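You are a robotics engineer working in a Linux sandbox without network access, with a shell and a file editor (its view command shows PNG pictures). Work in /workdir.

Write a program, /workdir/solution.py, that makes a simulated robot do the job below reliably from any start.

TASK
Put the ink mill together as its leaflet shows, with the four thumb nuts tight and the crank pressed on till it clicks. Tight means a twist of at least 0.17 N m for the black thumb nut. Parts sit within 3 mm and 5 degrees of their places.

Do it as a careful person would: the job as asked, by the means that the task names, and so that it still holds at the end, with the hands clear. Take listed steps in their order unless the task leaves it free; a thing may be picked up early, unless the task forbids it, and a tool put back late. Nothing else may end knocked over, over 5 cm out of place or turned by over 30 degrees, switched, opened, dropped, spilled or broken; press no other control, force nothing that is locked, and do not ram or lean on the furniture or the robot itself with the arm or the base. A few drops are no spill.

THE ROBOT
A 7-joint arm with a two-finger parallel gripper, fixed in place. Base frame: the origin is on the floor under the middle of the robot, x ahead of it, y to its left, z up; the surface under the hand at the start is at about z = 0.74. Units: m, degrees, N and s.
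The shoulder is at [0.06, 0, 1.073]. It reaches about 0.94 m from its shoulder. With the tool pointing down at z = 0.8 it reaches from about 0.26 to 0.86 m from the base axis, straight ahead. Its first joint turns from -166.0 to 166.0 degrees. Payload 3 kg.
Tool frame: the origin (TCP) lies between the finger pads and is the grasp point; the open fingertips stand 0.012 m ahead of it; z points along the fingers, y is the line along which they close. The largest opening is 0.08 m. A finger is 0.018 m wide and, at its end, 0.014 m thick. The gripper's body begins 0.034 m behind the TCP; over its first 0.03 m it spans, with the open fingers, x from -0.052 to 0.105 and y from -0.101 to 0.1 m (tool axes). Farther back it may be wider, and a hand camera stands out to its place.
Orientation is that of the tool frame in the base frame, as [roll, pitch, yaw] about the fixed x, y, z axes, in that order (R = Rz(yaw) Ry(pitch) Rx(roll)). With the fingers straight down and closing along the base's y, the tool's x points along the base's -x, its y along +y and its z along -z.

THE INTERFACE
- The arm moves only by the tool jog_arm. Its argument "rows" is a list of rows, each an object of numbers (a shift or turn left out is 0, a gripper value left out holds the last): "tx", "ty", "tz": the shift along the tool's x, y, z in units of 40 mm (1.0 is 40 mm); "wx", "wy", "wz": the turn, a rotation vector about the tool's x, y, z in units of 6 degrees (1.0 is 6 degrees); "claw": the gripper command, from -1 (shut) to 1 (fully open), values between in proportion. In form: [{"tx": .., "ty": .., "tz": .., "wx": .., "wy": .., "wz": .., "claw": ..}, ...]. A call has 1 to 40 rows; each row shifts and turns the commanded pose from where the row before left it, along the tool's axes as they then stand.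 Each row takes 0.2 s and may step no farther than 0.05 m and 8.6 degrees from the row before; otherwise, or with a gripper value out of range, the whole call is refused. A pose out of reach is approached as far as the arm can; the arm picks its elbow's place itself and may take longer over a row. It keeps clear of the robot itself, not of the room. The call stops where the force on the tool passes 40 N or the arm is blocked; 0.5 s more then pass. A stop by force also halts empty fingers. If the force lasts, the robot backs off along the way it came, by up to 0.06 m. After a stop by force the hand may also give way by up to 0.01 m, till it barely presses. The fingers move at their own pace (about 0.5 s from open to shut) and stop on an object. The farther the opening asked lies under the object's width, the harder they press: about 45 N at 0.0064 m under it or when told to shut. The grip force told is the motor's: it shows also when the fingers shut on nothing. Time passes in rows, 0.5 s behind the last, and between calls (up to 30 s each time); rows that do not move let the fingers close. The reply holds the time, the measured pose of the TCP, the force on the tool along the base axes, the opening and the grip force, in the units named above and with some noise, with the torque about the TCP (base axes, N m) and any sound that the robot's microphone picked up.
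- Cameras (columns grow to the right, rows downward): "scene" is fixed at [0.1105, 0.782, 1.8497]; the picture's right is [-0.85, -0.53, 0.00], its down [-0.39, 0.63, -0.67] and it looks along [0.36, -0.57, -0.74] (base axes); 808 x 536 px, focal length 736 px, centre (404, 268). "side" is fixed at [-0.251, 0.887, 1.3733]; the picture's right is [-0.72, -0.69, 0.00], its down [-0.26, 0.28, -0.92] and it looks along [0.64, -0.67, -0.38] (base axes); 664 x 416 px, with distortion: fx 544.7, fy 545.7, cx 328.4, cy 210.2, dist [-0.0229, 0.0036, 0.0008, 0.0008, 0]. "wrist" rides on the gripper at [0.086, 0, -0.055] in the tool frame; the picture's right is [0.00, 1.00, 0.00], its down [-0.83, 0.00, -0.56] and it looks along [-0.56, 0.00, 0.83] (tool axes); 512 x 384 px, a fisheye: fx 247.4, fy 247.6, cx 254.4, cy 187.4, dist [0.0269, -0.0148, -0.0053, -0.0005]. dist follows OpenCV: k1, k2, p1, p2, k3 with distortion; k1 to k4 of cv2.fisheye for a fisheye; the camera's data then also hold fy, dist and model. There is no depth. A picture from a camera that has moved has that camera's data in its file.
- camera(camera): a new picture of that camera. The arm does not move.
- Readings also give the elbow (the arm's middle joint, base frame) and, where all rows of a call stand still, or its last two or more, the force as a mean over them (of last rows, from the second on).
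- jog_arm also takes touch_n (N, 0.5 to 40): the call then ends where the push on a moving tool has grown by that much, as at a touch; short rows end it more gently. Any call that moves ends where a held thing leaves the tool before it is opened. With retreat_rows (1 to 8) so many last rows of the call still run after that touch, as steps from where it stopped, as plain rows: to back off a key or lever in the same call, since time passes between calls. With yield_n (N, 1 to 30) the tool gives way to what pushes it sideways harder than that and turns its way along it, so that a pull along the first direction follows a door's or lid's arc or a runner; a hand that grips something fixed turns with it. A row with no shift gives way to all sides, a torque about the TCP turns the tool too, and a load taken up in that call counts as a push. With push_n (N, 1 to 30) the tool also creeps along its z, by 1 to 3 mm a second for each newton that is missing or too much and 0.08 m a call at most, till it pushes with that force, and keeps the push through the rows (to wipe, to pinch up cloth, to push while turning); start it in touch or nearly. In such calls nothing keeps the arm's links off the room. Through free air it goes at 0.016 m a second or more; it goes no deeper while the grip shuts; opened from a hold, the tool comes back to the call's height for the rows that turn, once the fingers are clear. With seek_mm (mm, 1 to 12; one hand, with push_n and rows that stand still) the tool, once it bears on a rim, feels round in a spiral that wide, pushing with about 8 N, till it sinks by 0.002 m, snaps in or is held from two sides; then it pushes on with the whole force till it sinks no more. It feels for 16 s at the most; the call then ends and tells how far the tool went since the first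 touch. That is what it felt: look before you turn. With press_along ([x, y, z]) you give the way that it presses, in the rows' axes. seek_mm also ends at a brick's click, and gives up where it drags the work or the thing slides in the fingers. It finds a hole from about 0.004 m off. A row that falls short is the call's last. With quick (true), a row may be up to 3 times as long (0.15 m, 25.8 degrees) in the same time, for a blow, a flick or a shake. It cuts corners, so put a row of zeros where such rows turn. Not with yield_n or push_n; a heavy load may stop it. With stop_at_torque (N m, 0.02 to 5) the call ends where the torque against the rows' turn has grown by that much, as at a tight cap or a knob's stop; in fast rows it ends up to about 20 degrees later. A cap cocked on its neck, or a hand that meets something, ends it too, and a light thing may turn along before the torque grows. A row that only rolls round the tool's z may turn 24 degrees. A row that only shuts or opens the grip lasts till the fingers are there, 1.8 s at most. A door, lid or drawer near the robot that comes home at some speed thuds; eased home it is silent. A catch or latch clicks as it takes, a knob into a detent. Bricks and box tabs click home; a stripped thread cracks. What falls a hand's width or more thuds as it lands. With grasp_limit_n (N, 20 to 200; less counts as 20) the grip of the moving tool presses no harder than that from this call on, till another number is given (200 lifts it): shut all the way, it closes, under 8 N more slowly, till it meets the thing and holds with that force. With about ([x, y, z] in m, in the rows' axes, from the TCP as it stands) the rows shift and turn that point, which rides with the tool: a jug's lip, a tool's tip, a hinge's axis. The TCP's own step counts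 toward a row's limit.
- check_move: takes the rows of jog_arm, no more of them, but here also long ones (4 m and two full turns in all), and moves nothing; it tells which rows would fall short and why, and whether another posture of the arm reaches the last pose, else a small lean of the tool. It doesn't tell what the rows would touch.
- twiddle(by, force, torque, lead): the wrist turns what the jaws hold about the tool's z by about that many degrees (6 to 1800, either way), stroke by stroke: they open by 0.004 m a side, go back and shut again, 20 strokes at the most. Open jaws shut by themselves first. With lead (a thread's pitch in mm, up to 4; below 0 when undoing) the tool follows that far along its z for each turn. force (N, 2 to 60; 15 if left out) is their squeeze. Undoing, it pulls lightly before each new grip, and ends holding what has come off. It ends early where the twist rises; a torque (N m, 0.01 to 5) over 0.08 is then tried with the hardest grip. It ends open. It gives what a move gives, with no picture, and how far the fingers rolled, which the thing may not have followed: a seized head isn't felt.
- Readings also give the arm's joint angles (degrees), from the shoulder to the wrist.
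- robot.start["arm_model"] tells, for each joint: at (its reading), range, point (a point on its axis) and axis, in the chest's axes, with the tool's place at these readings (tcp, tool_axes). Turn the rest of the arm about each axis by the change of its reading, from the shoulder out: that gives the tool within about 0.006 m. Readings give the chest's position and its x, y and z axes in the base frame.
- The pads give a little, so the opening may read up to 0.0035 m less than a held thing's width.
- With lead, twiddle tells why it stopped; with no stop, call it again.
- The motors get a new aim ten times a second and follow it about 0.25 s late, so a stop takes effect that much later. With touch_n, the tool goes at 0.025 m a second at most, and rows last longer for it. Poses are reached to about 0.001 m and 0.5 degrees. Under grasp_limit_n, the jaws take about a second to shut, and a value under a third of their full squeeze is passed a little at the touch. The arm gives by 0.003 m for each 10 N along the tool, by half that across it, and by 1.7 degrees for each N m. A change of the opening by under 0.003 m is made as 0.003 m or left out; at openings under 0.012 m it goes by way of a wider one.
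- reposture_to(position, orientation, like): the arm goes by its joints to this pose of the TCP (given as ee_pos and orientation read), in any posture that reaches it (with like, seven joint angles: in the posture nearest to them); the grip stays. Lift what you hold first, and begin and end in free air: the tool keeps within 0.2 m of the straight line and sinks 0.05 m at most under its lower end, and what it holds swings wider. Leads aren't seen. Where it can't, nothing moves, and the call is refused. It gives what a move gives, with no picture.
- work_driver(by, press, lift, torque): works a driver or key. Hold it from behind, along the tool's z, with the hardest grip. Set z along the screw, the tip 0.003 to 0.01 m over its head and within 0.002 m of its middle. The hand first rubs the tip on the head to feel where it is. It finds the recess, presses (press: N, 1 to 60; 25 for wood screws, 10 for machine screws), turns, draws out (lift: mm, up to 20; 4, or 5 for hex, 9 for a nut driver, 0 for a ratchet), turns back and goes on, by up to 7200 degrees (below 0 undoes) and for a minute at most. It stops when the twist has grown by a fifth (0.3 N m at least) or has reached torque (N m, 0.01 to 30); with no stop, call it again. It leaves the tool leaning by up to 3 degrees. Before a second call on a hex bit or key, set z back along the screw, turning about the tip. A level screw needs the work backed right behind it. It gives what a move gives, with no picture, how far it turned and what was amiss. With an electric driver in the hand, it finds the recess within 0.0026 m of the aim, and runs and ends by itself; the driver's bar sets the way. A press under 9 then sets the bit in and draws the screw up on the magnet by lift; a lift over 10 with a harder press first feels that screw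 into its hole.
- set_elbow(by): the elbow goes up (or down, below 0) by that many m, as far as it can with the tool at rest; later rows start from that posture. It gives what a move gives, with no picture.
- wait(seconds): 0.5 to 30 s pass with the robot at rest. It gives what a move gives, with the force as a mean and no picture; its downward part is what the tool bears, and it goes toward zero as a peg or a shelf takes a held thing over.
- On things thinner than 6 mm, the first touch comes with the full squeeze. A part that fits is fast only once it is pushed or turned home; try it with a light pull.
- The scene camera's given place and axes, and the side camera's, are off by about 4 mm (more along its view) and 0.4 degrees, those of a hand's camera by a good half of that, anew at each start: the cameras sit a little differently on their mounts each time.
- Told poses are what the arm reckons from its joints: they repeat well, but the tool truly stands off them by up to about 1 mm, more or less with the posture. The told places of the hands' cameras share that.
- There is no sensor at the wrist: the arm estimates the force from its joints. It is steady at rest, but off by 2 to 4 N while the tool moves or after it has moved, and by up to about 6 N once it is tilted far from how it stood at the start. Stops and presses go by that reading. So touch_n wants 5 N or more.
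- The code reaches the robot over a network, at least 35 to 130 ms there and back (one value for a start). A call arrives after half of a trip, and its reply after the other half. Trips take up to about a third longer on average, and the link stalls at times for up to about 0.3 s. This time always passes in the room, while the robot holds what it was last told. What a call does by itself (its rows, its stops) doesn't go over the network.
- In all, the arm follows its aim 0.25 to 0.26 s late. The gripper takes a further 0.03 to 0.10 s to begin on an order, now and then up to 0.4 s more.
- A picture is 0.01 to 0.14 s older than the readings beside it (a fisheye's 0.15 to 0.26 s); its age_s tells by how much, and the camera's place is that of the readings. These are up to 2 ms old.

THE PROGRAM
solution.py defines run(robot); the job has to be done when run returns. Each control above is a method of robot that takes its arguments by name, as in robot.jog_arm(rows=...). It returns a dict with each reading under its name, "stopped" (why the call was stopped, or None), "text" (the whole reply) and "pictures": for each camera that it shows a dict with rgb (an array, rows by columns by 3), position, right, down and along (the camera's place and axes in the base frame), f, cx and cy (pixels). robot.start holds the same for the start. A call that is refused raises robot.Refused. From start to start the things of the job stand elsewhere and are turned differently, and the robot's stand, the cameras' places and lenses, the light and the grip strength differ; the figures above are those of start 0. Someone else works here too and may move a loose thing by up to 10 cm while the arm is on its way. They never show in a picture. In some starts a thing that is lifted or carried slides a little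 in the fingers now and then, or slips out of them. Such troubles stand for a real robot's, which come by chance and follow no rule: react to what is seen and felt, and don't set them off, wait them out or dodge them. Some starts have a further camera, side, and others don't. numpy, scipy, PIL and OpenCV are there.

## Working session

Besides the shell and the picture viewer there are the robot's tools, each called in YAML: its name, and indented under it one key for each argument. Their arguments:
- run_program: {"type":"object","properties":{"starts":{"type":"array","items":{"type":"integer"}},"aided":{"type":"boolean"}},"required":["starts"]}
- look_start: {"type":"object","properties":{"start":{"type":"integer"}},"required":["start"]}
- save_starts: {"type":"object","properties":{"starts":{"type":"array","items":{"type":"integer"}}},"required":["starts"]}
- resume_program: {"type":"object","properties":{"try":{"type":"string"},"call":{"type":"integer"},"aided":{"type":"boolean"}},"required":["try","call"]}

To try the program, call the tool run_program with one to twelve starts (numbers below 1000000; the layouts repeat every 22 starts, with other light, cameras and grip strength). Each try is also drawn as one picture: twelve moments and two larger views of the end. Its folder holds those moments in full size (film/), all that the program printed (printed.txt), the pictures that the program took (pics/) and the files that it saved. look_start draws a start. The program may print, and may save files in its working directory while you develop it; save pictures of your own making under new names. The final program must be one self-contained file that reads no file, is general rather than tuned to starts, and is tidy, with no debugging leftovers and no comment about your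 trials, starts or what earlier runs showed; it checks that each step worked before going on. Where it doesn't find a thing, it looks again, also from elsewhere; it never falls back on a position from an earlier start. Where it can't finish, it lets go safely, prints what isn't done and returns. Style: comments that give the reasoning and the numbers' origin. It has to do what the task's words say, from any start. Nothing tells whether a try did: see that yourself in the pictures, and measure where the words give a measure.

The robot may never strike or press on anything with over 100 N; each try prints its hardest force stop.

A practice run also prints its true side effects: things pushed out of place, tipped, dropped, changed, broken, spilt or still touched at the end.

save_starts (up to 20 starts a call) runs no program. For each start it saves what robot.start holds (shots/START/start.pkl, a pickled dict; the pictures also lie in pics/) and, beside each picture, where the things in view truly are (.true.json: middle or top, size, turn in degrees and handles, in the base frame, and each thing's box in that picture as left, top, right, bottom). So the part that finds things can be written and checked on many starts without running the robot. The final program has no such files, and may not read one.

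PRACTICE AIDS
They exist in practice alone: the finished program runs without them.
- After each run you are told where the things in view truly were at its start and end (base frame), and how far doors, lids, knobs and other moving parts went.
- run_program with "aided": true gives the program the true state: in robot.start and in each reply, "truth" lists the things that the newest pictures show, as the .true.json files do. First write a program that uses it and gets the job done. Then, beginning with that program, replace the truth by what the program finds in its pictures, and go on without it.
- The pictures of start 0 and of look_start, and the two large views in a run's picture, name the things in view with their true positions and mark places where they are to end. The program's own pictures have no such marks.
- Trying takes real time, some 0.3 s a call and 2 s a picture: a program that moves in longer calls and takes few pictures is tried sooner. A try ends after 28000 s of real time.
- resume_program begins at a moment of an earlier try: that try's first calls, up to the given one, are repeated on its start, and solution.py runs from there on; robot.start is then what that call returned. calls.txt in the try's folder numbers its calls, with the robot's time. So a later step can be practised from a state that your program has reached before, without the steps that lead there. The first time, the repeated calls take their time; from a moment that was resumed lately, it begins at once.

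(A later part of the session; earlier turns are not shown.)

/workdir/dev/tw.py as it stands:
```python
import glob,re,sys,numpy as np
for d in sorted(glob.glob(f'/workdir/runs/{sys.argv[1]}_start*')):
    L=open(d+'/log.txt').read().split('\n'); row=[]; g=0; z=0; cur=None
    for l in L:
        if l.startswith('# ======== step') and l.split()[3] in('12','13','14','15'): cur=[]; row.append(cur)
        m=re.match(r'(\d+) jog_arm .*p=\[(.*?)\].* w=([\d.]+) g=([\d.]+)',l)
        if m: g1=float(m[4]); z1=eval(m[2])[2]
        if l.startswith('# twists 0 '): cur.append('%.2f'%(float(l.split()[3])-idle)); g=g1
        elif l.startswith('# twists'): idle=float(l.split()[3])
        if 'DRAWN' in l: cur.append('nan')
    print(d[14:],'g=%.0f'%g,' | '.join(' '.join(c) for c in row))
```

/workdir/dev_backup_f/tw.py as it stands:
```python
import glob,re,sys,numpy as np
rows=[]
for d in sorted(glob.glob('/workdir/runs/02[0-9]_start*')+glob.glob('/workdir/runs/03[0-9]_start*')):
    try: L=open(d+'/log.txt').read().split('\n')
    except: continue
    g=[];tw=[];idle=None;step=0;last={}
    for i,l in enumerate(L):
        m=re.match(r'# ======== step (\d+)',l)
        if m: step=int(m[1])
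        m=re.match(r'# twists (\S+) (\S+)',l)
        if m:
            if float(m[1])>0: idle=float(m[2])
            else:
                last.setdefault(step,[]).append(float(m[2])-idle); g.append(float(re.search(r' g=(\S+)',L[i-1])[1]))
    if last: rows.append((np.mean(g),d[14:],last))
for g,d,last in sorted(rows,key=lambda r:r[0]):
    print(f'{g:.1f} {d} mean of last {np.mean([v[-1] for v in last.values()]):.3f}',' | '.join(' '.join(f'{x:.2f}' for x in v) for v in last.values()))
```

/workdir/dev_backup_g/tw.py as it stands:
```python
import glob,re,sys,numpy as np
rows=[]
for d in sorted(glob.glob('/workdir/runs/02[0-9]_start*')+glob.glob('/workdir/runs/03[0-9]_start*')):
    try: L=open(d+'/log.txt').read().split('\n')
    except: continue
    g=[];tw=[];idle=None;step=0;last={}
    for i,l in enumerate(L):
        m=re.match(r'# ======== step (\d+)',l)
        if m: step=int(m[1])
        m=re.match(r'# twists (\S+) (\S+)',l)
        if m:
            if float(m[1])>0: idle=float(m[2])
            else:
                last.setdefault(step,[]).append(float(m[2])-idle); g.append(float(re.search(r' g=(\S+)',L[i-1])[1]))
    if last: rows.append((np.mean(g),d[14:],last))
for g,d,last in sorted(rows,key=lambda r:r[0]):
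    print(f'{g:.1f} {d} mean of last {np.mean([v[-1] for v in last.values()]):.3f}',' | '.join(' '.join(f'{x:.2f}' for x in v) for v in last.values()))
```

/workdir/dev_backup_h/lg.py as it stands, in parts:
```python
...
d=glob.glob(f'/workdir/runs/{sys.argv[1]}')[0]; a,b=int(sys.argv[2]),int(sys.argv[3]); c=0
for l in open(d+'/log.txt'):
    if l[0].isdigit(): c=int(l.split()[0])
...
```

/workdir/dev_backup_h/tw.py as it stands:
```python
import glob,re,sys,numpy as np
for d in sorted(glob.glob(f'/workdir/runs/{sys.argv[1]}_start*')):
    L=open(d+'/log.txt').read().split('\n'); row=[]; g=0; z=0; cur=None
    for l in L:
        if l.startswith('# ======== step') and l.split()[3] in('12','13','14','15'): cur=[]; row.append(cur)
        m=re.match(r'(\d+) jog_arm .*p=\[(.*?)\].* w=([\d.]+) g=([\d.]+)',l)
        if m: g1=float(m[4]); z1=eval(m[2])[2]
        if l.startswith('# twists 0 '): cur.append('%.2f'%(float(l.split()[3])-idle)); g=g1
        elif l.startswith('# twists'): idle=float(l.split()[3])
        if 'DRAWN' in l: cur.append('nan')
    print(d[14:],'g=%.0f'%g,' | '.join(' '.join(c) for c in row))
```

run_program:
  starts: [149,150,151,152,153,154,155,156,157,158,159,160]

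```text
start 149: the program ran to its end; ended at 1192 s after 720 calls; force stops 0; side effects: none; picture: runs/043_start149/film.png
truly, at the start (base frame, m): blue catch dish middle [0.677, 0.093, 0.748], turned 120.0 degrees; brass bearing block middle [0.488, 0.422, 0.751], turned 105.0 degrees; brass bearing block middle [0.636, 0.178, 0.751], turned -30.0 degrees; brass bearing block middle [0.474, 0.705, 0.751], turned -17.0 degrees; brass bearing block middle [0.303, 0.411, 0.751], turned 38.0 degrees; brass bearing block middle [0.534, 0.233, 0.751], turned 148.0 degrees; brass bearing block middle [0.468, 0.496, 0.751], turned -157.0 degrees; white roller middle [0.754, 0.229, 0.764], turned -126.0 degrees; white roller middle [0.829, 0.328, 0.764], turned -126.0 degrees; grey drive roller middle [0.796, 0.272, 0.764], turned 53.0 degrees; cap bar middle [0.45, 0.771, 0.751], turned 114.0 degrees; cap bar middle [0.387, 0.563, 0.751], turned -32.0 degrees; copper hopper middle [0.568, 0.569, 0.758], turned 80.0 degrees; red gear guard middle [0.926, 0.191, 0.777], turned -21.0 degrees; black thumb nut middle [0.275, 0.615, 0.748], turned 110.0 degrees; black thumb nut middle [0.456, 0.641, 0.748], turned 47.0 degrees
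truly, at the end (base frame, m): blue catch dish middle [0.601, 0.36, 0.76], turned -46.0 degrees; brass bearing block middle [0.563, 0.399, 0.797], turned 135.0 degrees; brass bearing block middle [0.666, 0.348, 0.797], turned -45.0 degrees; brass bearing block middle [0.589, 0.425, 0.797], turned -45.0 degrees; brass bearing block middle [0.692, 0.374, 0.797], turned -45.0 degrees; brass bearing block middle [0.639, 0.322, 0.797], turned 135.0 degrees; brass bearing block middle [0.615, 0.451, 0.797], turned 135.0 degrees; white roller middle [0.648, 0.419, 0.802], turned -135.0 degrees; white roller middle [0.596, 0.365, 0.802], turned -135.0 degrees; grey drive roller middle [0.627, 0.387, 0.802], turned -135.0 degrees; cap bar middle [0.589, 0.425, 0.819], turned 135.0 degrees; cap bar middle [0.666, 0.349, 0.819], turned -45.0 degrees; copper hopper middle [0.641, 0.4, 0.839], turned 135.0 degrees; red gear guard middle [0.572, 0.442, 0.79], turned -45.0 degrees; black thumb nut middle [0.542, 0.378, 0.829], turned -92.0 degrees; black thumb nut middle [0.636, 0.472, 0.829], turned -43.0 degrees

start 150: the program ran to its end; ended at 1488 s after 850 calls; force stops 0; side effects: none; picture: runs/043_start150/film.png
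truly, at the start (base frame, m): blue catch dish middle [0.628, -0.673, 0.748], turned -45.0 degrees; brass bearing block middle [0.62, 0.053, 0.751], turned -46.0 degrees; brass bearing block middle [0.648, 0.106, 0.751], turned -48.0 degrees; brass bearing block middle [0.843, 0.124, 0.751], turned 110.0 degrees; brass bearing block middle [0.365, -0.098, 0.751], turned 67.0 degrees; brass bearing block middle [0.671, -0.002, 0.751], turned 168.0 degrees; brass bearing block middle [0.571, 0.176, 0.751], turned 23.0 degrees; white roller middle [0.601, -0.395, 0.764], turned 159.0 degrees; white roller middle [0.717, -0.44, 0.764], turned 159.0 degrees; grey drive roller middle [0.654, -0.424, 0.764], turned -22.0 degrees; cap bar middle [0.445, -0.306, 0.751], turned 126.0 degrees; cap bar middle [0.569, -0.018, 0.751], turned -176.0 degrees; copper hopper middle [0.741, -0.015, 0.758], turned -89.0 degrees; red gear guard middle [0.74, -0.549, 0.777], turned -96.0 degrees; black thumb nut middle [0.629, -0.072, 0.748], turned 149.0 degrees; black thumb nut middle [0.402, -0.027, 0.748], turned 35.0 degrees
truly, at the end (base frame, m): blue catch dish middle [0.63, -0.219, 0.76], turned -90.0 degrees; brass bearing block middle [0.63, -0.274, 0.797], turned -90.0 degrees; brass bearing block middle [0.704, -0.274, 0.797], turned -90.0 degrees; brass bearing block middle [0.63, -0.166, 0.797], turned -90.0 degrees; brass bearing block middle [0.667, -0.166, 0.797], turned -90.0 degrees; brass bearing block middle [0.704, -0.166, 0.797], turned 90.0 degrees; brass bearing block middle [0.667, -0.274, 0.797], turned 90.0 degrees; white roller middle [0.631, -0.214, 0.802], turned -180.0 degrees; white roller middle [0.705, -0.211, 0.802], turned 180.0 degrees;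 grey drive roller middle [0.666, -0.219, 0.802], turned -180.0 degrees; cap bar middle [0.668, -0.166, 0.819], turned -90.0 degrees; cap bar middle [0.668, -0.274, 0.819], turned 90.0 degrees; copper hopper middle [0.686, -0.22, 0.839], turned 90.0 degrees; red gear guard middle [0.667, -0.142, 0.79], turned -90.0 degrees; black thumb nut middle [0.733, -0.166, 0.829], turned -166.0 degrees; black thumb nut middle [0.733, -0.274, 0.829], turned -35.0 degrees

start 151: the program ran to its end; ended at 1261 s after 772 calls; force stops 0; side effects: none; picture: runs/043_start151/film.png
truly, at the start (base frame, m): blue catch dish middle [0.382, 0.352, 0.748], turned -115.0 degrees; brass bearing block middle [0.527, 0.275, 0.751], turned -3.0 degrees; brass bearing block middle [0.51, 0.316, 0.751], turned -24.0 degrees; brass bearing block middle [0.302, 0.549, 0.751], turned 53.0 degrees; brass bearing block middle [0.344, 0.568, 0.751], turned -83.0 degrees; brass bearing block middle [0.299, 0.467, 0.751], turned -41.0 degrees; brass bearing block middle [0.327, 0.722, 0.751], turned -115.0 degrees; white roller middle [0.714, 0.3, 0.764], turned -127.0 degrees; white roller middle [0.79, 0.398, 0.764], turned -127.0 degrees; grey drive roller middle [0.756, 0.342, 0.764], turned 52.0 degrees; cap bar middle [0.395, 0.592, 0.751], turned 42.0 degrees; cap bar middle [0.246, 0.682, 0.751], turned -121.0 degrees; copper hopper middle [0.474, 0.707, 0.758], turned 114.0 degrees; red gear guard middle [0.799, 0.172, 0.777], turned -39.0 degrees; black thumb nut middle [0.378, 0.455, 0.748], turned 166.0 degrees; black thumb nut middle [0.351, 0.807, 0.748], turned -1.0 degrees
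truly, at the end (base frame, m): blue catch dish middle [0.531, 0.431, 0.76], turned -45.0 degrees; brass bearing block middle [0.518, 0.496, 0.797], turned -45.0 degrees; brass bearing block middle [0.492, 0.469, 0.797], turned 135.0 degrees; brass bearing block middle [0.594, 0.419, 0.797], turned -45.0 degrees; brass bearing block middle [0.621, 0.446, 0.797], turned 135.0 degrees; brass bearing block middle [0.569, 0.393, 0.797], turned 135.0 degrees; brass bearing block middle [0.545, 0.522, 0.797], turned 135.0 degrees; white roller middle [0.577, 0.49, 0.802], turned -135.0 degrees; white roller middle [0.526, 0.437, 0.802], turned -135.0 degrees; grey drive roller middle [0.556, 0.457, 0.802], turned -135.0 degrees; cap bar middle [0.595, 0.419, 0.819], turned -45.0 degrees; cap bar middle [0.519, 0.496, 0.819], turned 135.0 degrees; copper hopper middle [0.57, 0.471, 0.839], turned 135.0 degrees; red gear guard middle [0.502, 0.513, 0.79], turned -45.0 degrees; black thumb nut middle [0.565, 0.542, 0.829], turned -166.0 degrees; black thumb nut middle [0.472, 0.449, 0.829], turned -15.0 degrees

start 152: the program ran to its end; ended at 1600 s after 833 calls; force stops 0; side effects: none; picture: runs/043_start152/film.png
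truly, at the start (base frame, m): blue catch dish middle [0.455, -0.162, 0.748], turned 142.0 degrees; brass bearing block middle [0.555, -0.274, 0.751], turned 18.0 degrees; brass bearing block middle [0.81, -0.241, 0.751], turned 72.0 degrees; brass bearing block middle [0.383, -0.008, 0.751], turned -143.0 degrees; brass bearing block middle [0.542, -0.173, 0.751], turned -100.0 degrees; brass bearing block middle [0.564, 0.226, 0.751], turned 45.0 degrees; brass bearing block middle [0.636, 0.033, 0.751], turned -151.0 degrees; white roller middle [0.659, -0.416, 0.764], turned -180.0 degrees; white roller middle [0.783, -0.417, 0.764], turned -180.0 degrees; grey drive roller middle [0.719, -0.424, 0.764], turned -1.0 degrees; cap bar middle [0.688, -0.028, 0.751], turned 1.0 degrees; cap bar middle [0.721, -0.003, 0.751], turned -1.0 degrees; copper hopper middle [0.772, 0.021, 0.758], turned -93.0 degrees; red gear guard middle [0.627, -0.597, 0.777], turned -101.0 degrees; black thumb nut middle [0.507, 0.013, 0.748], turned 176.0 degrees; black thumb nut middle [0.741, 0.128, 0.748], turned 164.0 degrees
truly, at the end (base frame, m): blue catch dish middle [0.629, -0.22, 0.76], turned 90.0 degrees; brass bearing block middle [0.63, -0.166, 0.797], turned -90.0 degrees; brass bearing block middle [0.63, -0.274, 0.797], turned 89.0 degrees; brass bearing block middle [0.667, -0.274, 0.797], turned 90.0 degrees; brass bearing block middle [0.704, -0.166, 0.797], turned 90.0 degrees; brass bearing block middle [0.667, -0.166, 0.797], turned -90.0 degrees; brass bearing block middle [0.704, -0.274, 0.797], turned 90.0 degrees; white roller middle [0.704, -0.211, 0.802], turned 180.0 degrees; white roller middle [0.63, -0.212, 0.802], turned 179.0 degrees; grey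 drive roller middle [0.667, -0.219, 0.802], turned 180.0 degrees; cap bar middle [0.667, -0.166, 0.819], turned 90.0 degrees; cap bar middle [0.667, -0.274, 0.819], turned 90.0 degrees; copper hopper middle [0.686, -0.22, 0.839], turned 90.0 degrees; red gear guard middle [0.667, -0.142, 0.79], turned -90.0 degrees; black thumb nut middle [0.733, -0.166, 0.829], turned -45.0 degrees; black thumb nut middle [0.601, -0.274, 0.829], turned -24.0 degrees

start 153: the program ran to its end; ended at 1362 s after 771 calls; force stops 0; side effects: none; picture: runs/043_start153/film.png
truly, at the start (base frame, m): blue catch dish middle [0.419, -0.277, 0.748], turned -112.0 degrees; brass bearing block middle [0.848, 0.081, 0.751], turned 57.0 degrees; brass bearing block middle [0.786, -0.292, 0.751], turned 160.0 degrees; brass bearing block middle [0.69, 0.153, 0.751], turned -169.0 degrees; brass bearing block middle [0.517, -0.076, 0.751], turned 14.0 degrees; brass bearing block middle [0.424, 0.066, 0.751], turned -131.0 degrees; brass bearing block middle [0.563, -0.049, 0.751], turned 67.0 degrees; white roller middle [0.631, -0.421, 0.764], turned -179.0 degrees; white roller middle [0.755, -0.419, 0.764], turned -179.0 degrees; grey drive roller middle [0.691, -0.428, 0.764], turned 0.0 degrees; cap bar middle [0.496, -0.176, 0.751], turned 94.0 degrees; cap bar middle [0.658, -0.012, 0.751], turned -44.0 degrees; copper hopper middle [0.788, 0.002, 0.758], turned -90.0 degrees; red gear guard middle [0.701, -0.605, 0.777], turned -65.0 degrees; black thumb nut middle [0.652, 0.162, 0.748], turned 177.0 degrees; black thumb nut middle [0.543, -0.226, 0.748], turned -101.0 degrees
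truly, at the end (base frame, m): blue catch dish middle [0.63, -0.22, 0.76], turned 90.0 degrees; brass bearing block middle [0.704, -0.166, 0.797], turned -90.0 degrees; brass bearing block middle [0.63, -0.166, 0.797], turned 90.0 degrees; brass bearing block middle [0.667, -0.166, 0.797], turned -90.0 degrees; brass bearing block middle [0.667, -0.274, 0.797], turned 90.0 degrees; brass bearing block middle [0.63, -0.274, 0.797], turned -90.0 degrees; brass bearing block middle [0.704, -0.274, 0.797], turned 89.0 degrees; white roller middle [0.704, -0.211, 0.802], turned -180.0 degrees; white roller middle [0.63, -0.212, 0.802], turned 180.0 degrees; grey drive roller middle [0.667, -0.219, 0.802], turned -180.0 degrees; cap bar middle [0.667, -0.166, 0.819], turned 90.0 degrees; cap bar middle [0.668, -0.275, 0.819], turned 90.0 degrees; copper hopper middle [0.686, -0.22, 0.839], turned -90.0 degrees; red gear guard middle [0.667, -0.142, 0.79], turned -90.0 degrees; black thumb nut middle [0.733, -0.166, 0.829], turned 19.0 degrees; black thumb nut middle [0.601, -0.166, 0.829], turned -142.0 degrees

start 154: the program ran to its end; ended at 1440 s after 819 calls; force stops 0; side effects: none; picture: runs/043_start154/film.png
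truly, at the start (base frame, m): blue catch dish middle [0.429, -0.026, 0.748], turned 94.0 degrees; brass bearing block middle [0.57, 0.304, 0.751], turned 136.0 degrees; brass bearing block middle [0.548, 0.218, 0.751], turned -97.0 degrees; brass bearing block middle [0.805, 0.072, 0.751], turned -39.0 degrees; brass bearing block middle [0.804, -0.085, 0.751], turned -58.0 degrees; brass bearing block middle [0.712, 0.382, 0.751], turned 174.0 degrees; brass bearing block middle [0.503, 0.331, 0.751], turned -12.0 degrees; white roller middle [0.679, -0.223, 0.764], turned 180.0 degrees; white roller middle [0.803, -0.225, 0.764], turned 180.0 degrees; grey drive roller middle [0.739, -0.232, 0.764], turned -1.0 degrees; cap bar middle [0.432, 0.198, 0.751], turned 50.0 degrees; cap bar middle [0.763, 0.221, 0.751], turned -35.0 degrees; copper hopper middle [0.905, 0.253, 0.758], turned 4.0 degrees; red gear guard middle [0.706, -0.366, 0.777], turned -92.0 degrees; black thumb nut middle [0.612, 0.143, 0.748], turned -144.0 degrees; black thumb nut middle [0.803, 0.342, 0.748], turned -76.0 degrees
truly, at the end (base frame, m): blue catch dish middle [0.63, -0.02, 0.76], turned 90.0 degrees; brass bearing block middle [0.63, -0.074, 0.797], turned 90.0 degrees; brass bearing block middle [0.704, -0.074, 0.797], turned 90.0 degrees; brass bearing block middle [0.63, 0.034, 0.797], turned 90.0 degrees; brass bearing block middle [0.667, 0.035, 0.797], turned 90.0 degrees; brass bearing block middle [0.704, 0.035, 0.797], turned 90.0 degrees; brass bearing block middle [0.667, -0.074, 0.797], turned -90.0 degrees; white roller middle [0.705, -0.011, 0.802], turned -180.0 degrees; white roller middle [0.631, -0.012, 0.802], turned 180.0 degrees; grey drive roller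 middle [0.667, -0.019, 0.802], turned -180.0 degrees; cap bar middle [0.666, -0.073, 0.819], turned 90.0 degrees; cap bar middle [0.667, 0.035, 0.819], turned 90.0 degrees; copper hopper middle [0.686, -0.019, 0.839], turned -90.0 degrees; red gear guard middle [0.667, 0.058, 0.79], turned -90.0 degrees; black thumb nut middle [0.733, 0.034, 0.829], turned -123.0 degrees; black thumb nut middle [0.601, 0.034, 0.829], turned -10.0 degrees

start 155: the program ran to its end; ended at 1501 s after 913 calls; force stops 0; side effects: none; picture: runs/043_start155/film.png
truly, at the start (base frame, m): blue catch dish middle [0.586, -0.326, 0.748], turned -108.0 degrees; brass bearing block middle [0.764, 0.345, 0.751], turned -3.0 degrees; brass bearing block middle [0.571, -0.168, 0.751], turned 139.0 degrees; brass bearing block middle [0.589, 0.049, 0.751], turned 119.0 degrees; brass bearing block middle [0.855, 0.04, 0.751], turned -168.0 degrees; brass bearing block middle [0.711, 0.081, 0.751], turned 91.0 degrees; white roller middle [0.724, -0.295, 0.764], turned -170.0 degrees; white roller middle [0.847, -0.274, 0.764], turned -170.0 degrees; grey drive roller middle [0.784, -0.293, 0.764], turned 9.0 degrees; cap bar middle [0.448, 0.292, 0.751], turned 9.0 degrees; cap bar middle [0.591, -0.06, 0.751], turned -16.0 degrees; copper hopper middle [0.866, 0.254, 0.758], turned 129.0 degrees; red gear guard middle [0.786, -0.449, 0.777], turned -113.0 degrees; black thumb nut middle [0.458, 0.121, 0.748], turned -157.0 degrees; black thumb nut middle [0.666, 0.356, 0.748], turned -89.0 degrees; black thumb nut middle [0.525, 0.192, 0.748], turned -128.0 degrees
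truly, at the end (base frame, m): blue catch dish middle [0.68, -0.07, 0.76], turned -90.0 degrees; brass bearing block middle [0.754, -0.124, 0.797], turned -90.0 degrees; brass bearing block middle [0.717, -0.124, 0.797], turned 90.0 degrees; brass bearing block middle [0.754, -0.016, 0.797], turned -90.0 degrees; brass bearing block middle [0.68, -0.016, 0.797], turned 90.0 degrees; brass bearing block middle [0.68, -0.123, 0.797], turned -90.0 degrees; white roller middle [0.754, -0.061, 0.802], turned -180.0 degrees; white roller middle [0.68, -0.063, 0.802], turned 180.0 degrees; grey drive roller middle [0.717, -0.069, 0.802], turned -180.0 degrees; cap bar middle [0.717, -0.016, 0.819], turned 90.0 degrees; cap bar middle [0.718, -0.123, 0.819], turned 90.0 degrees; copper hopper middle [0.736, -0.07, 0.839], turned 90.0 degrees; red gear guard middle [0.717, 0.008, 0.789], turned -90.0 degrees; black thumb nut middle [0.651, -0.124, 0.829], turned -12.0 degrees; black thumb nut middle [0.651, -0.016, 0.829], turned 58.0 degrees; black thumb nut middle [0.783, -0.124, 0.829], turned 10.0 degrees

start 156: the program ran to its end; ended at 1225 s after 734 calls; force stops 0; side effects: none; picture: runs/043_start156/film.png
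truly, at the start (base frame, m): blue catch dish middle [0.518, -0.132, 0.748], turned -166.0 degrees; brass bearing block middle [0.533, 0.005, 0.751], turned 39.0 degrees; brass bearing block middle [0.629, 0.435, 0.751], turned -175.0 degrees; brass bearing block middle [0.649, 0.499, 0.751], turned 91.0 degrees; brass bearing block middle [0.653, 0.254, 0.751], turned 59.0 degrees; brass bearing block middle [0.699, 0.293, 0.751], turned -78.0 degrees; brass bearing block middle [0.513, 0.247, 0.751], turned -177.0 degrees; white roller middle [0.673, -0.132, 0.764], turned -170.0 degrees; white roller middle [0.796, -0.112, 0.764], turned -170.0 degrees; grey drive roller middle [0.733, -0.13, 0.764], turned 9.0 degrees; cap bar middle [0.391, 0.273, 0.751], turned 43.0 degrees; cap bar middle [0.814, 0.396, 0.751], turned 141.0 degrees; copper hopper middle [0.788, 0.126, 0.758], turned 76.0 degrees; red gear guard middle [0.713, -0.245, 0.777], turned -88.0 degrees; black thumb nut middle [0.581, 0.37, 0.748], turned 64.0 degrees; black thumb nut middle [0.614, 0.209, 0.748], turned 11.0 degrees
truly, at the end (base frame, m): blue catch dish middle [0.63, 0.081, 0.76], turned -90.0 degrees; brass bearing block middle [0.667, 0.135, 0.797], turned 90.0 degrees; brass bearing block middle [0.667, 0.027, 0.797], turned -90.0 degrees; brass bearing block middle [0.63, 0.134, 0.797], turned -90.0 degrees; brass bearing block middle [0.704, 0.134, 0.797], turned 90.0 degrees; brass bearing block middle [0.63, 0.026, 0.797], turned 89.0 degrees; brass bearing block middle [0.704, 0.026, 0.797], turned 90.0 degrees; white roller middle [0.704, 0.088, 0.802], turned 180.0 degrees; white roller middle [0.63, 0.088, 0.802], turned 180.0 degrees; grey drive roller middle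 [0.666, 0.081, 0.802], turned 180.0 degrees; cap bar middle [0.667, 0.027, 0.819], turned 90.0 degrees; cap bar middle [0.667, 0.135, 0.819], turned 90.0 degrees; copper hopper middle [0.686, 0.081, 0.839], turned 90.0 degrees; red gear guard middle [0.667, 0.158, 0.789], turned -90.0 degrees; black thumb nut middle [0.733, 0.134, 0.829], turned 54.0 degrees; black thumb nut middle [0.601, 0.134, 0.829], turned -120.0 degrees

start 157: the program ran to its end; ended at 1206 s after 714 calls; force stops 0; side effects: none; picture: runs/043_start157/film.png
truly, at the start (base frame, m): blue catch dish middle [0.432, -0.414, 0.748], turned -43.0 degrees; brass bearing block middle [0.533, 0.023, 0.751], turned 41.0 degrees; brass bearing block middle [0.666, 0.084, 0.751], turned -31.0 degrees; brass bearing block middle [0.486, 0.181, 0.751], turned -54.0 degrees; brass bearing block middle [0.548, -0.199, 0.751], turned 159.0 degrees; brass bearing block middle [0.713, -0.267, 0.751], turned -72.0 degrees; brass bearing block middle [0.589, 0.231, 0.751], turned -137.0 degrees; white roller middle [0.6, -0.361, 0.764], turned 159.0 degrees; white roller middle [0.715, -0.406, 0.764], turned 159.0 degrees; grey drive roller middle [0.652, -0.39, 0.764], turned -22.0 degrees; cap bar middle [0.493, -0.191, 0.751], turned 166.0 degrees; cap bar middle [0.759, 0.032, 0.751], turned -2.0 degrees; copper hopper middle [0.47, -0.059, 0.758], turned -19.0 degrees; red gear guard middle [0.69, -0.559, 0.777], turned -123.0 degrees; black thumb nut middle [0.736, 0.193, 0.748], turned 130.0 degrees; black thumb nut middle [0.608, 0.036, 0.748], turned -3.0 degrees
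truly, at the end (base frame, m): blue catch dish middle [0.629, -0.17, 0.76], turned 90.0 degrees; brass bearing block middle [0.63, -0.224, 0.797], turned -90.0 degrees; brass bearing block middle [0.704, -0.224, 0.797], turned -90.0 degrees; brass bearing block middle [0.704, -0.116, 0.797], turned -90.0 degrees; brass bearing block middle [0.667, -0.116, 0.797], turned 90.0 degrees; brass bearing block middle [0.667, -0.224, 0.797], turned -90.0 degrees; white roller middle [0.63, -0.163, 0.802], turned 180.0 degrees; white roller middle [0.704, -0.162, 0.802], turned 180.0 degrees; grey drive roller middle [0.667, -0.17, 0.802], turned 180.0 degrees; cap bar middle [0.667, -0.224, 0.819], turned -90.0 degrees; cap bar middle [0.667, -0.116, 0.819], turned -90.0 degrees; copper hopper middle [0.685, -0.17, 0.839], turned -90.0 degrees; red gear guard middle [0.667, -0.092, 0.79], turned -90.0 degrees; black thumb nut middle [0.733, -0.224, 0.829], turned -82.0 degrees; black thumb nut middle [0.601, -0.116, 0.829], turned 142.0 degrees; black thumb nut middle [0.601, -0.224, 0.829], turned -110.0 degrees

start 158: the program ran to its end; ended at 1268 s after 722 calls; force stops 0; side effects: none; picture: runs/043_start158/film.png
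truly, at the start (base frame, m): blue catch dish middle [0.456, -0.443, 0.748], turned 36.0 degrees; brass bearing block middle [0.589, -0.031, 0.751], turned 171.0 degrees; brass bearing block middle [0.774, -0.134, 0.751], turned -164.0 degrees; brass bearing block middle [0.661, 0.01, 0.751], turned -63.0 degrees; brass bearing block middle [0.574, -0.386, 0.751], turned -19.0 degrees; brass bearing block middle [0.785, 0.01, 0.751], turned 134.0 degrees; brass bearing block middle [0.38, 0.004, 0.751], turned -87.0 degrees; white roller middle [0.65, -0.403, 0.764], turned -159.0 degrees; white roller middle [0.766, -0.361, 0.764], turned -159.0 degrees; grey drive roller middle [0.708, -0.39, 0.764], turned 20.0 degrees; cap bar middle [0.61, 0.285, 0.751], turned -91.0 degrees; cap bar middle [0.643, 0.174, 0.751], turned 153.0 degrees; copper hopper middle [0.88, 0.159, 0.758], turned -104.0 degrees; red gear guard middle [0.646, -0.525, 0.777], turned -98.0 degrees; black thumb nut middle [0.478, -0.11, 0.748], turned -84.0 degrees; black thumb nut middle [0.61, 0.02, 0.748], turned 133.0 degrees
truly, at the end (base frame, m): blue catch dish middle [0.63, -0.17, 0.76], turned 90.0 degrees; brass bearing block middle [0.704, -0.115, 0.797], turned -90.0 degrees; brass bearing block middle [0.63, -0.116, 0.797], turned 90.0 degrees; brass bearing block middle [0.704, -0.224, 0.797], turned -90.0 degrees; brass bearing block middle [0.667, -0.224, 0.797], turned 90.0 degrees; brass bearing block middle [0.667, -0.115, 0.797], turned 90.0 degrees; brass bearing block middle [0.63, -0.224, 0.797], turned 90.0 degrees; white roller middle [0.704, -0.161, 0.802], turned -180.0 degrees; white roller middle [0.629, -0.162, 0.802], turned -180.0 degrees; grey drive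 roller middle [0.667, -0.169, 0.802], turned -180.0 degrees; cap bar middle [0.667, -0.224, 0.819], turned 90.0 degrees; cap bar middle [0.667, -0.116, 0.819], turned -90.0 degrees; copper hopper middle [0.686, -0.17, 0.839], turned 90.0 degrees; red gear guard middle [0.667, -0.092, 0.79], turned -90.0 degrees; black thumb nut middle [0.601, -0.224, 0.829], turned -59.0 degrees; black thumb nut middle [0.601, -0.116, 0.829], turned -171.0 degrees

start 159: the program ran to its end; ended at 1264 s after 778 calls; force stops 0; side effects: none; picture: runs/043_start159/film.png
truly, at the start (base frame, m): blue catch dish middle [0.542, -0.292, 0.748], turned -4.0 degrees; brass bearing block middle [0.565, -0.198, 0.751], turned -151.0 degrees; brass bearing block middle [0.597, 0.235, 0.751], turned 80.0 degrees; brass bearing block middle [0.504, -0.133, 0.751], turned -60.0 degrees; brass bearing block middle [0.578, 0.027, 0.751], turned 159.0 degrees; brass bearing block middle [0.702, 0.013, 0.751], turned 123.0 degrees; brass bearing block middle [0.57, 0.17, 0.751], turned -167.0 degrees; white roller middle [0.682, -0.331, 0.764], turned -178.0 degrees; white roller middle [0.806, -0.327, 0.764], turned -178.0 degrees; grey drive roller middle [0.741, -0.337, 0.764], turned 2.0 degrees; cap bar middle [0.77, -0.083, 0.751], turned 4.0 degrees; cap bar middle [0.633, 0.081, 0.751], turned 1.0 degrees; copper hopper middle [0.797, 0.133, 0.758], turned -94.0 degrees; red gear guard middle [0.715, -0.459, 0.777], turned -84.0 degrees; black thumb nut middle [0.683, 0.288, 0.748], turned -115.0 degrees; black thumb nut middle [0.487, -0.183, 0.748], turned 126.0 degrees
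truly, at the end (base frame, m): blue catch dish middle [0.63, -0.12, 0.76], turned -89.0 degrees; brass bearing block middle [0.63, -0.066, 0.797], turned 90.0 degrees; brass bearing block middle [0.704, -0.174, 0.797], turned -90.0 degrees; brass bearing block middle [0.63, -0.174, 0.797], turned -90.0 degrees; brass bearing block middle [0.704, -0.066, 0.797], turned 90.0 degrees; brass bearing block middle [0.667, -0.066, 0.797], turned 90.0 degrees; brass bearing block middle [0.667, -0.174, 0.797], turned 90.0 degrees; white roller middle [0.704, -0.111, 0.802], turned 180.0 degrees; white roller middle [0.629, -0.113, 0.802], turned -180.0 degrees; grey drive roller middle [0.667, -0.119, 0.802], turned -180.0 degrees; cap bar middle [0.667, -0.066, 0.819], turned 90.0 degrees; cap bar middle [0.667, -0.173, 0.819], turned -90.0 degrees; copper hopper middle [0.685, -0.12, 0.839], turned 90.0 degrees; red gear guard middle [0.667, -0.042, 0.79], turned -90.0 degrees; black thumb nut middle [0.733, -0.066, 0.829], turned 94.0 degrees; black thumb nut middle [0.601, -0.174, 0.829], turned -25.0 degrees

start 160: the program ran to its end; ended at 1305 s after 743 calls; force stops 0; side effects: none; picture: runs/043_start160/film.png
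truly, at the start (base frame, m): blue catch dish middle [0.467, -0.242, 0.748], turned 144.0 degrees; brass bearing block middle [0.574, -0.229, 0.751], turned -32.0 degrees; brass bearing block middle [0.78, -0.02, 0.751], turned 103.0 degrees; brass bearing block middle [0.772, 0.083, 0.751], turned -141.0 degrees; brass bearing block middle [0.386, 0.091, 0.751], turned -41.0 degrees; brass bearing block middle [0.506, 0.133, 0.751], turned 136.0 degrees; brass bearing block middle [0.518, -0.107, 0.751], turned -67.0 degrees; white roller middle [0.644, -0.318, 0.764], turned -162.0 degrees; white roller middle [0.762, -0.28, 0.764], turned -162.0 degrees; grey drive roller middle [0.703, -0.307, 0.764], turned 18.0 degrees; cap bar middle [0.518, -0.015, 0.751], turned -60.0 degrees; cap bar middle [0.638, 0.139, 0.751], turned 0.0 degrees; copper hopper middle [0.714, 0.274, 0.758], turned 100.0 degrees; red gear guard middle [0.694, -0.454, 0.777], turned -110.0 degrees; black thumb nut middle [0.526, 0.309, 0.748], turned 17.0 degrees; black thumb nut middle [0.626, 0.35, 0.748], turned -41.0 degrees
truly, at the end (base frame, m): blue catch dish middle [0.631, -0.119, 0.76], turned 90.0 degrees; brass bearing block middle [0.667, -0.065, 0.797], turned -90.0 degrees; brass bearing block middle [0.704, -0.065, 0.797], turned 90.0 degrees; brass bearing block middle [0.63, -0.066, 0.797], turned 90.0 degrees; brass bearing block middle [0.63, -0.174, 0.797], turned -90.0 degrees; brass bearing block middle [0.667, -0.174, 0.797], turned 90.0 degrees; brass bearing block middle [0.704, -0.173, 0.797], turned -90.0 degrees; white roller middle [0.705, -0.111, 0.802], turned -180.0 degrees; white roller middle [0.63, -0.113, 0.802], turned 180.0 degrees; grey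 drive roller middle [0.668, -0.119, 0.802], turned -180.0 degrees; cap bar middle [0.667, -0.174, 0.819], turned 91.0 degrees; cap bar middle [0.667, -0.065, 0.819], turned 90.0 degrees; copper hopper middle [0.686, -0.12, 0.839], turned -90.0 degrees; red gear guard middle [0.667, -0.041, 0.79], turned -90.0 degrees; black thumb nut middle [0.733, -0.174, 0.829], turned -48.0 degrees; black thumb nut middle [0.601, -0.066, 0.829], turned -79.0 degrees
```

```bash
cd /workdir/dev; python rep.py 043 | cut -c1-220 | head -70; python tw.py 043 | cut -c1-200; cat ../runs/043*/printed.txt | head; cp -r /workdir/dev /workdir/dev_backup_i
```

```text
== 043_start149 step 18 calls 720 t 1192.5  cal0.757 12:0.34 13:0.36 14:0.29 15:0.18 
   0/29 studied dish 0.00116 0 [5.84e-11 1.03e-10 1]
   0/29 found dish 0.793 [-0.197 -0.271 0.000583] 0
   0/29 TROUBLE the hand can't get at it
   0/31 MISS it isn't where it was
   0/33 found dish 0.983 [-0.225 -0.302 0.000655] 0
   0/37 studied dish 0.737 0 [-2.94e-10 -8.06e-10 1]
   0/37 TROUBLE it isn't where it was
   17/692 take 6.36 True 0.0158 0.047 [0.887 12.4 0.814 -10.2 -31.8 53.8] skew 32 [13 -2.22e-13 73.9]
   17/697 or slid 0.323 0.922 [0.2 0.3 5.9 | -2.0 1.2 0.8] SLID
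   18/715: heard: snap
== 043_start150 step 18 calls 850 t 1488.2  cal0.726 12:0.30 13:0.26 14:0.22 15:0.15 15:0.20 
   0/32 take 7.15 False 0.054 0.068 [0.882 -49.8 0.763 3.2 -39.9 185] skew 2.45e-15 [-15.1 3.54e-10 18]
   0/36: stopped in row 5: the held thing left the tool
   0/37 MISS it slipped out of the fingers
   0/39 found dish 0.773 [-0.0355 -0.453 -2.93e-05] 0
   0/43 studied dish 0.852 0 [-6.11e-11 2.32e-10 1]
   0/43 TROUBLE it slipped out of the fingers
   0/53 take 7.34 False 0.054 0.068 [0.882 -49.7 0.763 2.83 -39.9 184] skew 1.67e-15 [-15.1 -1.11e-09 18]
   0/68 studied dish 0.661 0.0674 [-0.000863 0.000799 1]
   6/172 take 3.55 True 0.0148 0.04 [0.792 9.04 0.762 -12.8 -8.82 174] skew 20.7 [-2.2 -1.39e-14 22.3]
   10/242 or slid 0.317 0.86 [-0.9 -0.2 1.5 | 0.1 2.3 4.2] SLID
   11/255: stopped in row 5: the held thing left the tool
   11/256 MISS it slipped out of the fingers
   11/258 found cap bar 0.777 [-0.223 -0.0861 0.000212] 0
   11/262 studied cap bar 0.938 0 [1.11e-10 1.71e-10 1]
   ... 26
== 043_start151 step 18 calls 772 t 1260.9  cal0.785 12:0.37 13:0.32 14:0.34 15:0.32 
   7/150 or slid 0.593 0.774 [-3.1 0.2 1.0 | -0.2 0.1 -0.0] SLID
   8/163 MISS it isn't where it was
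   8/165 found white roller 0.831 [0.125 -0.214 0.0239] 0
   8/169 studied white roller 0.805 0 [8.26e-13 7.74e-10 1]
   8/169 TROUBLE it isn't where it was
   14/441 take 2.64 True 0.0234 0.039 [0.784 51.6 0.759 -7.91 -1.17 8.38] skew 8 [-1.16e-09 -1.11e-13 18.7]
   14/446 or slid 0.686 0.936 [-0.4 -0.4 -0.1 | -4.4 -1.2 -0.1] SLID
   14/455 studied thumb nut 0.909 0 [9.92e-11 4.81e-11 1]
   15/569 take 6.22 False 0.0234 0.037 [0.859 70.1 0.757 -5.22 -29.5 170] skew 1.9e-15 [-8.7 -1.27e-10 15.1]
   15/583 studied thumb nut 0.881 0.208 [-0.00362 8.31e-05 1]
   18/739 take 8.41 False 0.0055 0.043 [0.787 36.2 0.761 11.9 -1.44 173] skew 19.1 [24 3 14]
   18/745: heard: thud / stopped in row 28: the held thing left the tool
   18/745 MISS it slipped out of the fingers
   18/747 found crank 0.855 [-0.144 -0.186 0.00652] 0
   ... 18
== 043_start152 step 18 calls 833 t 1600.3  cal0.704 12:0.26 13:0.26 14:0.31 15:0.25 
   3/83: heard: thud / stopped in row 5: the held thing left the tool
   3/83 MISS it slipped out of the fingers
   3/85 found bearing block 0.808 [0.115 -0.00678 -8.63e-05] 0
   3/89 studied bearing block 0.857 0 [-6.48e-11 1.71e-11 1]
   3/89 TROUBLE it slipped out of the fingers
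   4/106 take 2.02 True 0.0148 0.035 [0.512 -19.8 0.755 0 -0 175] skew 15 [-7.47e-11 2.78e-14 15]
   5/131 take 2.87 True 0.0148 0.039 [0.551 24.1 0.761 1.05 -12 95] skew 19.1 [-0.415 0 20.9]
   6/156 take 4.38 True 0.0148 0.032 [0.564 -28.9 0.76 -7.91 -20 137] skew 8 [-5.13 0 19.7]
   14/473: heard: thud / stopped in row 10: the held thing left the tool
   14/473 MISS it slipped out of the fingers
   14/475 found thumb nut 0.705 [0.0444 0.331 0.0155] 180
   14/479 studied thumb nut 0.735 180 [-1.05e-11 -6.93e-11 -1]
   14/479 TROUBLE it slipped out of the fingers
   14/489 take 7.72 False 0.0234 0.037 [0.68 -9.68 0.757 -39.4 -6.76 99.7] skew 1.23e-16 [-11.2 6.11e-11 13.4]
   ... 22
== 043_start153 step 18 calls 771 t 1362.4  cal0.813 12:0.29 13:0.25 14:0.28 15:0.17 
   0/32 MISS it isn't where it was
   0/35 found dish 0.96 [-0.299 0.0104 -0.000178] 0
   0/39 studied dish 0.735 0 [3.6e-10 -5.32e-10 1]
   0/39 TROUBLE it isn't where it was
   5/134 take 3.22 True 0.0148 0.035 [0.648 13.7 0.755 0 -0 -78.3] skew 15 [-9.33e-10 0 15]
   6/158 take 5.57 True 0.0148 0.043 [0.782 -21.9 0.762 -14.4 -5.85 62.4] skew 30.1 [-3.42 -1.11e-13 22.4]
   6/163 or slid 0.764 0.967 [-2.0 -0.1 -0.4 | 1.4 3.1 0.9] SLID
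   8/202 take 5.06 True 0.055 0.07 [0.813 -31.7 0.791 9.18 -28.8 24.6] skew 8.72 [10.7 5.55e-14 25.7]
   8/207 or slid 0.324 0.733 [-4.3 -1.7 2.9 | -6.2 8.3 3.4] SLID
   9/217 gone drive roller 0.332 (0.693) [0.108 -0.267 0.0242]
043_start149 g=42 0.34 | 0.36 | 0.29 | 0.18
043_start150 g=42 0.30 | 0.26 | 0.22 | 0.15 0.20
043_start151 g=44 0.37 | 0.32 | 0.34 | 0.32
043_start152 g=35 0.26 | 0.26 | 0.31 | 0.25
043_start153 g=36 0.29 | 0.25 | 0.28 | 0.17
043_start154 g=45 0.22 | 0.30 | 0.28 | 0.01 0.24
043_start155 g=29 0.22 | 0.22 | 0.15 0.16 0.17 0.21 | 0.04 0.27
043_start156 g=39 0.29 | 0.28 | 0.30 | 0.28
043_start157 g=34 0.21 | 0.24 | 0.18 | 0.22
043_start158 g=29 0.26 | 0.21 | 0.29 | 0.23
043_start159 g=36 0.26 | 0.24 | 0.23 | 0.03 0.17
043_start160 g=33 0.26 | 0.23 | 0.21 | 0.20
```

```bash
cd /workdir/dev; for s in 149 153 157 159 155; do echo == $s; grep twists ../runs/043_start$s/log.txt | awk '{print}' | tail -4 | cut -c1-190; done; grep -c 'heard: snap' ../runs/043*/log.txt | tr '\n' ' '; grep -l 'pop\|crack' ../runs/043*/log.txt; grep -c thud ../runs/043*/log.txt | tr '\n' ' '; for f in ../runs/043*/log.txt; do awk '/step 18/{s=1} s&&/seated/{print FILENAME, $3, $4, $(NF-1)}' $f; done | sed 's#../runs/##; s#/log.txt##'
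```

```text
== 149
# twists 0.0374 0.0439 [-0.03 0.14 0.01 0.12 0.07 0.03 0.18 0.1 0.08 -0.12 -0.08 0.1 0.01 0.02 0.06 -0.08 0.09 0.03 0.11 0.11]
# twists 0 0.331 [0.03 0.06 0.19 0.13 0.2 0.31 0.22 0.17 0.23 0.3 0.35 0.52 0.6 0.46 0.34 0.19 0.28 0.08 0.52 0.52]
# twists 0.0374 0.0431 [0.08 0.02 0.01 0.06 0 0.02 0.04 0.02 0.05 0.11 0.03 0.02 0.11 0.06 0.01 0 -0.02 0.02 0.13 0.09]
# twists 0 0.222 [-0.01 0.12 0.08 0.06 0.11 0.07 -0.04 0.08 0.2 0.22 0.23 0.15 0.27 0.38 0.41 0.46 0.48 0.3 -0.03 0.25]
== 153
# twists 0.0374 -0.0379 [0.04 -0.03 -0 -0.02 -0.13 -0.06 -0.05 -0.05 -0.05 -0.06 -0.1 0.02 0.04 -0.01 -0.03 -0.07 0.01 -0.01 -0.07 0]
# twists 0 0.239 [0.08 0.14 0.07 0.21 0.18 0.31 0.26 0.21 0.29 0.09 0.15 0.24 0.22 0.43 0.4 0.3 0.17 0.03 0.15 0.39]
# twists 0.0374 0.00907 [-0.01 0.02 0.01 0.05 0.02 0.03 -0.04 0 0.03 0.01 0.09 0.05 0.02 -0.01 -0.04 0.02 0.03 0.03 -0.07 -0.03]
# twists 0 0.181 [0.07 -0.01 -0.02 0.08 0.14 0.25 0.18 0.32 0.34 0.06 0.12 0 0.01 0.26 0.3 0.3 0.29 0.17 0.04 0.12]
== 157
# twists 0.0374 -0.0538 [0.08 -0.13 -0.07 -0.15 -0.08 0.08 -0.03 0.04 -0.12 -0.12 -0.03 0.01 -0.07 -0.08 -0.08 -0.11 -0.07 -0.08 -0.02 -0.1]
# twists 0 0.122 [-0 -0.09 0 0.17 0.01 0.15 0.02 0.27 0.16 0.04 0.19 0.11 -0.01 0.13 0.21 0.26 0.18 0.02 0.07 0.15]
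# twists 0.0374 -0.0427 [-0.12 -0.06 -0.09 -0.03 0.01 -0.11 -0.09 0.01 -0.01 0.01 0.01 -0 -0.04 -0.02 -0.12 -0.15 -0.01 -0.11 -0.06 0.01]
# twists 0 0.178 [0.03 0.13 0.2 0.11 0.18 0.23 0.2 0.3 0.19 0.07 0.09 0.19 0.38 0.17 0.16 0.09 0.05 0.19 0.18 0.19]
== 159
# twists 0.0374 0.0213 [-0.07 0.02 0.01 -0.06 0.02 0.05 0.07 0.06 0.07 0.14 0.04 0.01 -0 0.02 0.01 -0 0.03 0.05 -0.11 -0.12]
# twists 0 0.0538 [0.04 -0.04 -0.06 -0 -0.07 -0.04 0.04 0.16 -0.01 0.01 -0.03 -0.02 0.06 0.06 0.01 0.1 0.09 0.18 0.21 0.1]
# twists 0.0374 0.0425 [-0.02 0.03 -0.02 -0.06 0.12 0.08 0.06 0.05 0.07 0 0.02 0.09 0.08 0 -0.02 -0.03 0.04 -0 0.06 0.06]
# twists 0 0.214 [0.02 0.17 0.21 0.16 0.15 0.08 -0.01 0.31 0.26 0.25 0.41 0.39 0.29 0.17 0.02 0.36 0.39 0.17 0.11 0.08]
== 155
# twists 0.0374 -0.102 [-0.04 -0.04 -0.06 -0.02 -0.09 -0.12 -0.13 -0.12 -0.16 -0.07 -0.06 -0.1 -0.01 -0.08 -0.1 -0.12 -0.15 -0.1 -0.13 -0.1]
# twists 0 -0.0589 [-0.09 -0.15 -0.04 -0.03 -0.03 -0.06 -0.04 -0.02 -0.05 -0.07 -0.09 -0.12 -0.09 -0.08 -0.07 -0.07 -0.07 -0.08 0 -0.01]
# twists 0.0374 -0.117 [-0.14 -0.14 -0.12 -0.11 -0.14 -0.13 -0.16 -0.21 -0.17 -0.14 -0.12 -0.08 -0.07 -0.05 -0.08 -0.06 -0.06 -0.07 -0.18 -0.15]
# twists 0 0.156 [0.08 -0.09 0.05 0.12 0 0.06 0.16 0.18 0.18 0.17 0.09 0.05 0.21 0.29 0.26 0.18 0.09 0.05 0.24 0.27]
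../runs/043_start149/log.txt:1 ../runs/043_start150/log.txt:1 ../runs/043_start151/log.txt:1 ../runs/043_start152/log.txt:1 ../runs/043_start153/log.txt:1 ../runs/043_start154/log.txt:1 ../runs/043_start155/log.txt:1 ../runs/043_start156/log.txt:1 ../runs/043_start157/log.txt:1 ../runs/043_start158/log.txt:1 ../runs/043_start159/log.txt:1 ../runs/043_start160/log.txt:1 ../runs/043_start149/log.txt:0 ../runs/043_start150/log.txt:0 ../runs/043_start151/log.txt:1 ../runs/043_start152/log.txt:2 ../runs/043_start153/log.txt:0 ../runs/043_start154/log.txt:0 ../runs/043_start155/log.txt:0 ../runs/043_start156/log.txt:0 ../runs/043_start157/log.txt:0 ../runs/043_start158/log.txt:0 ../runs/043_start159/log.txt:0 ../runs/043_start160/log.txt:0 043_start149 0.662 0.289 90.6
043_start150 0.655 -0.257 90.0
043_start151 0.692 0.444 90.9
043_start152 0.988 -2.06 83.6
043_start153 0.736 -0.122 91.6
043_start154 0.968 -1.26 97.0
043_start155 0.992 -0.943 96.1
043_start156 1 -1 82.3
043_start157 1 -1.79 90.0
043_start158 1 -2.05 81.9
043_start159 1 -2 90.0
043_start160 0.697 -1.72 87.0
```

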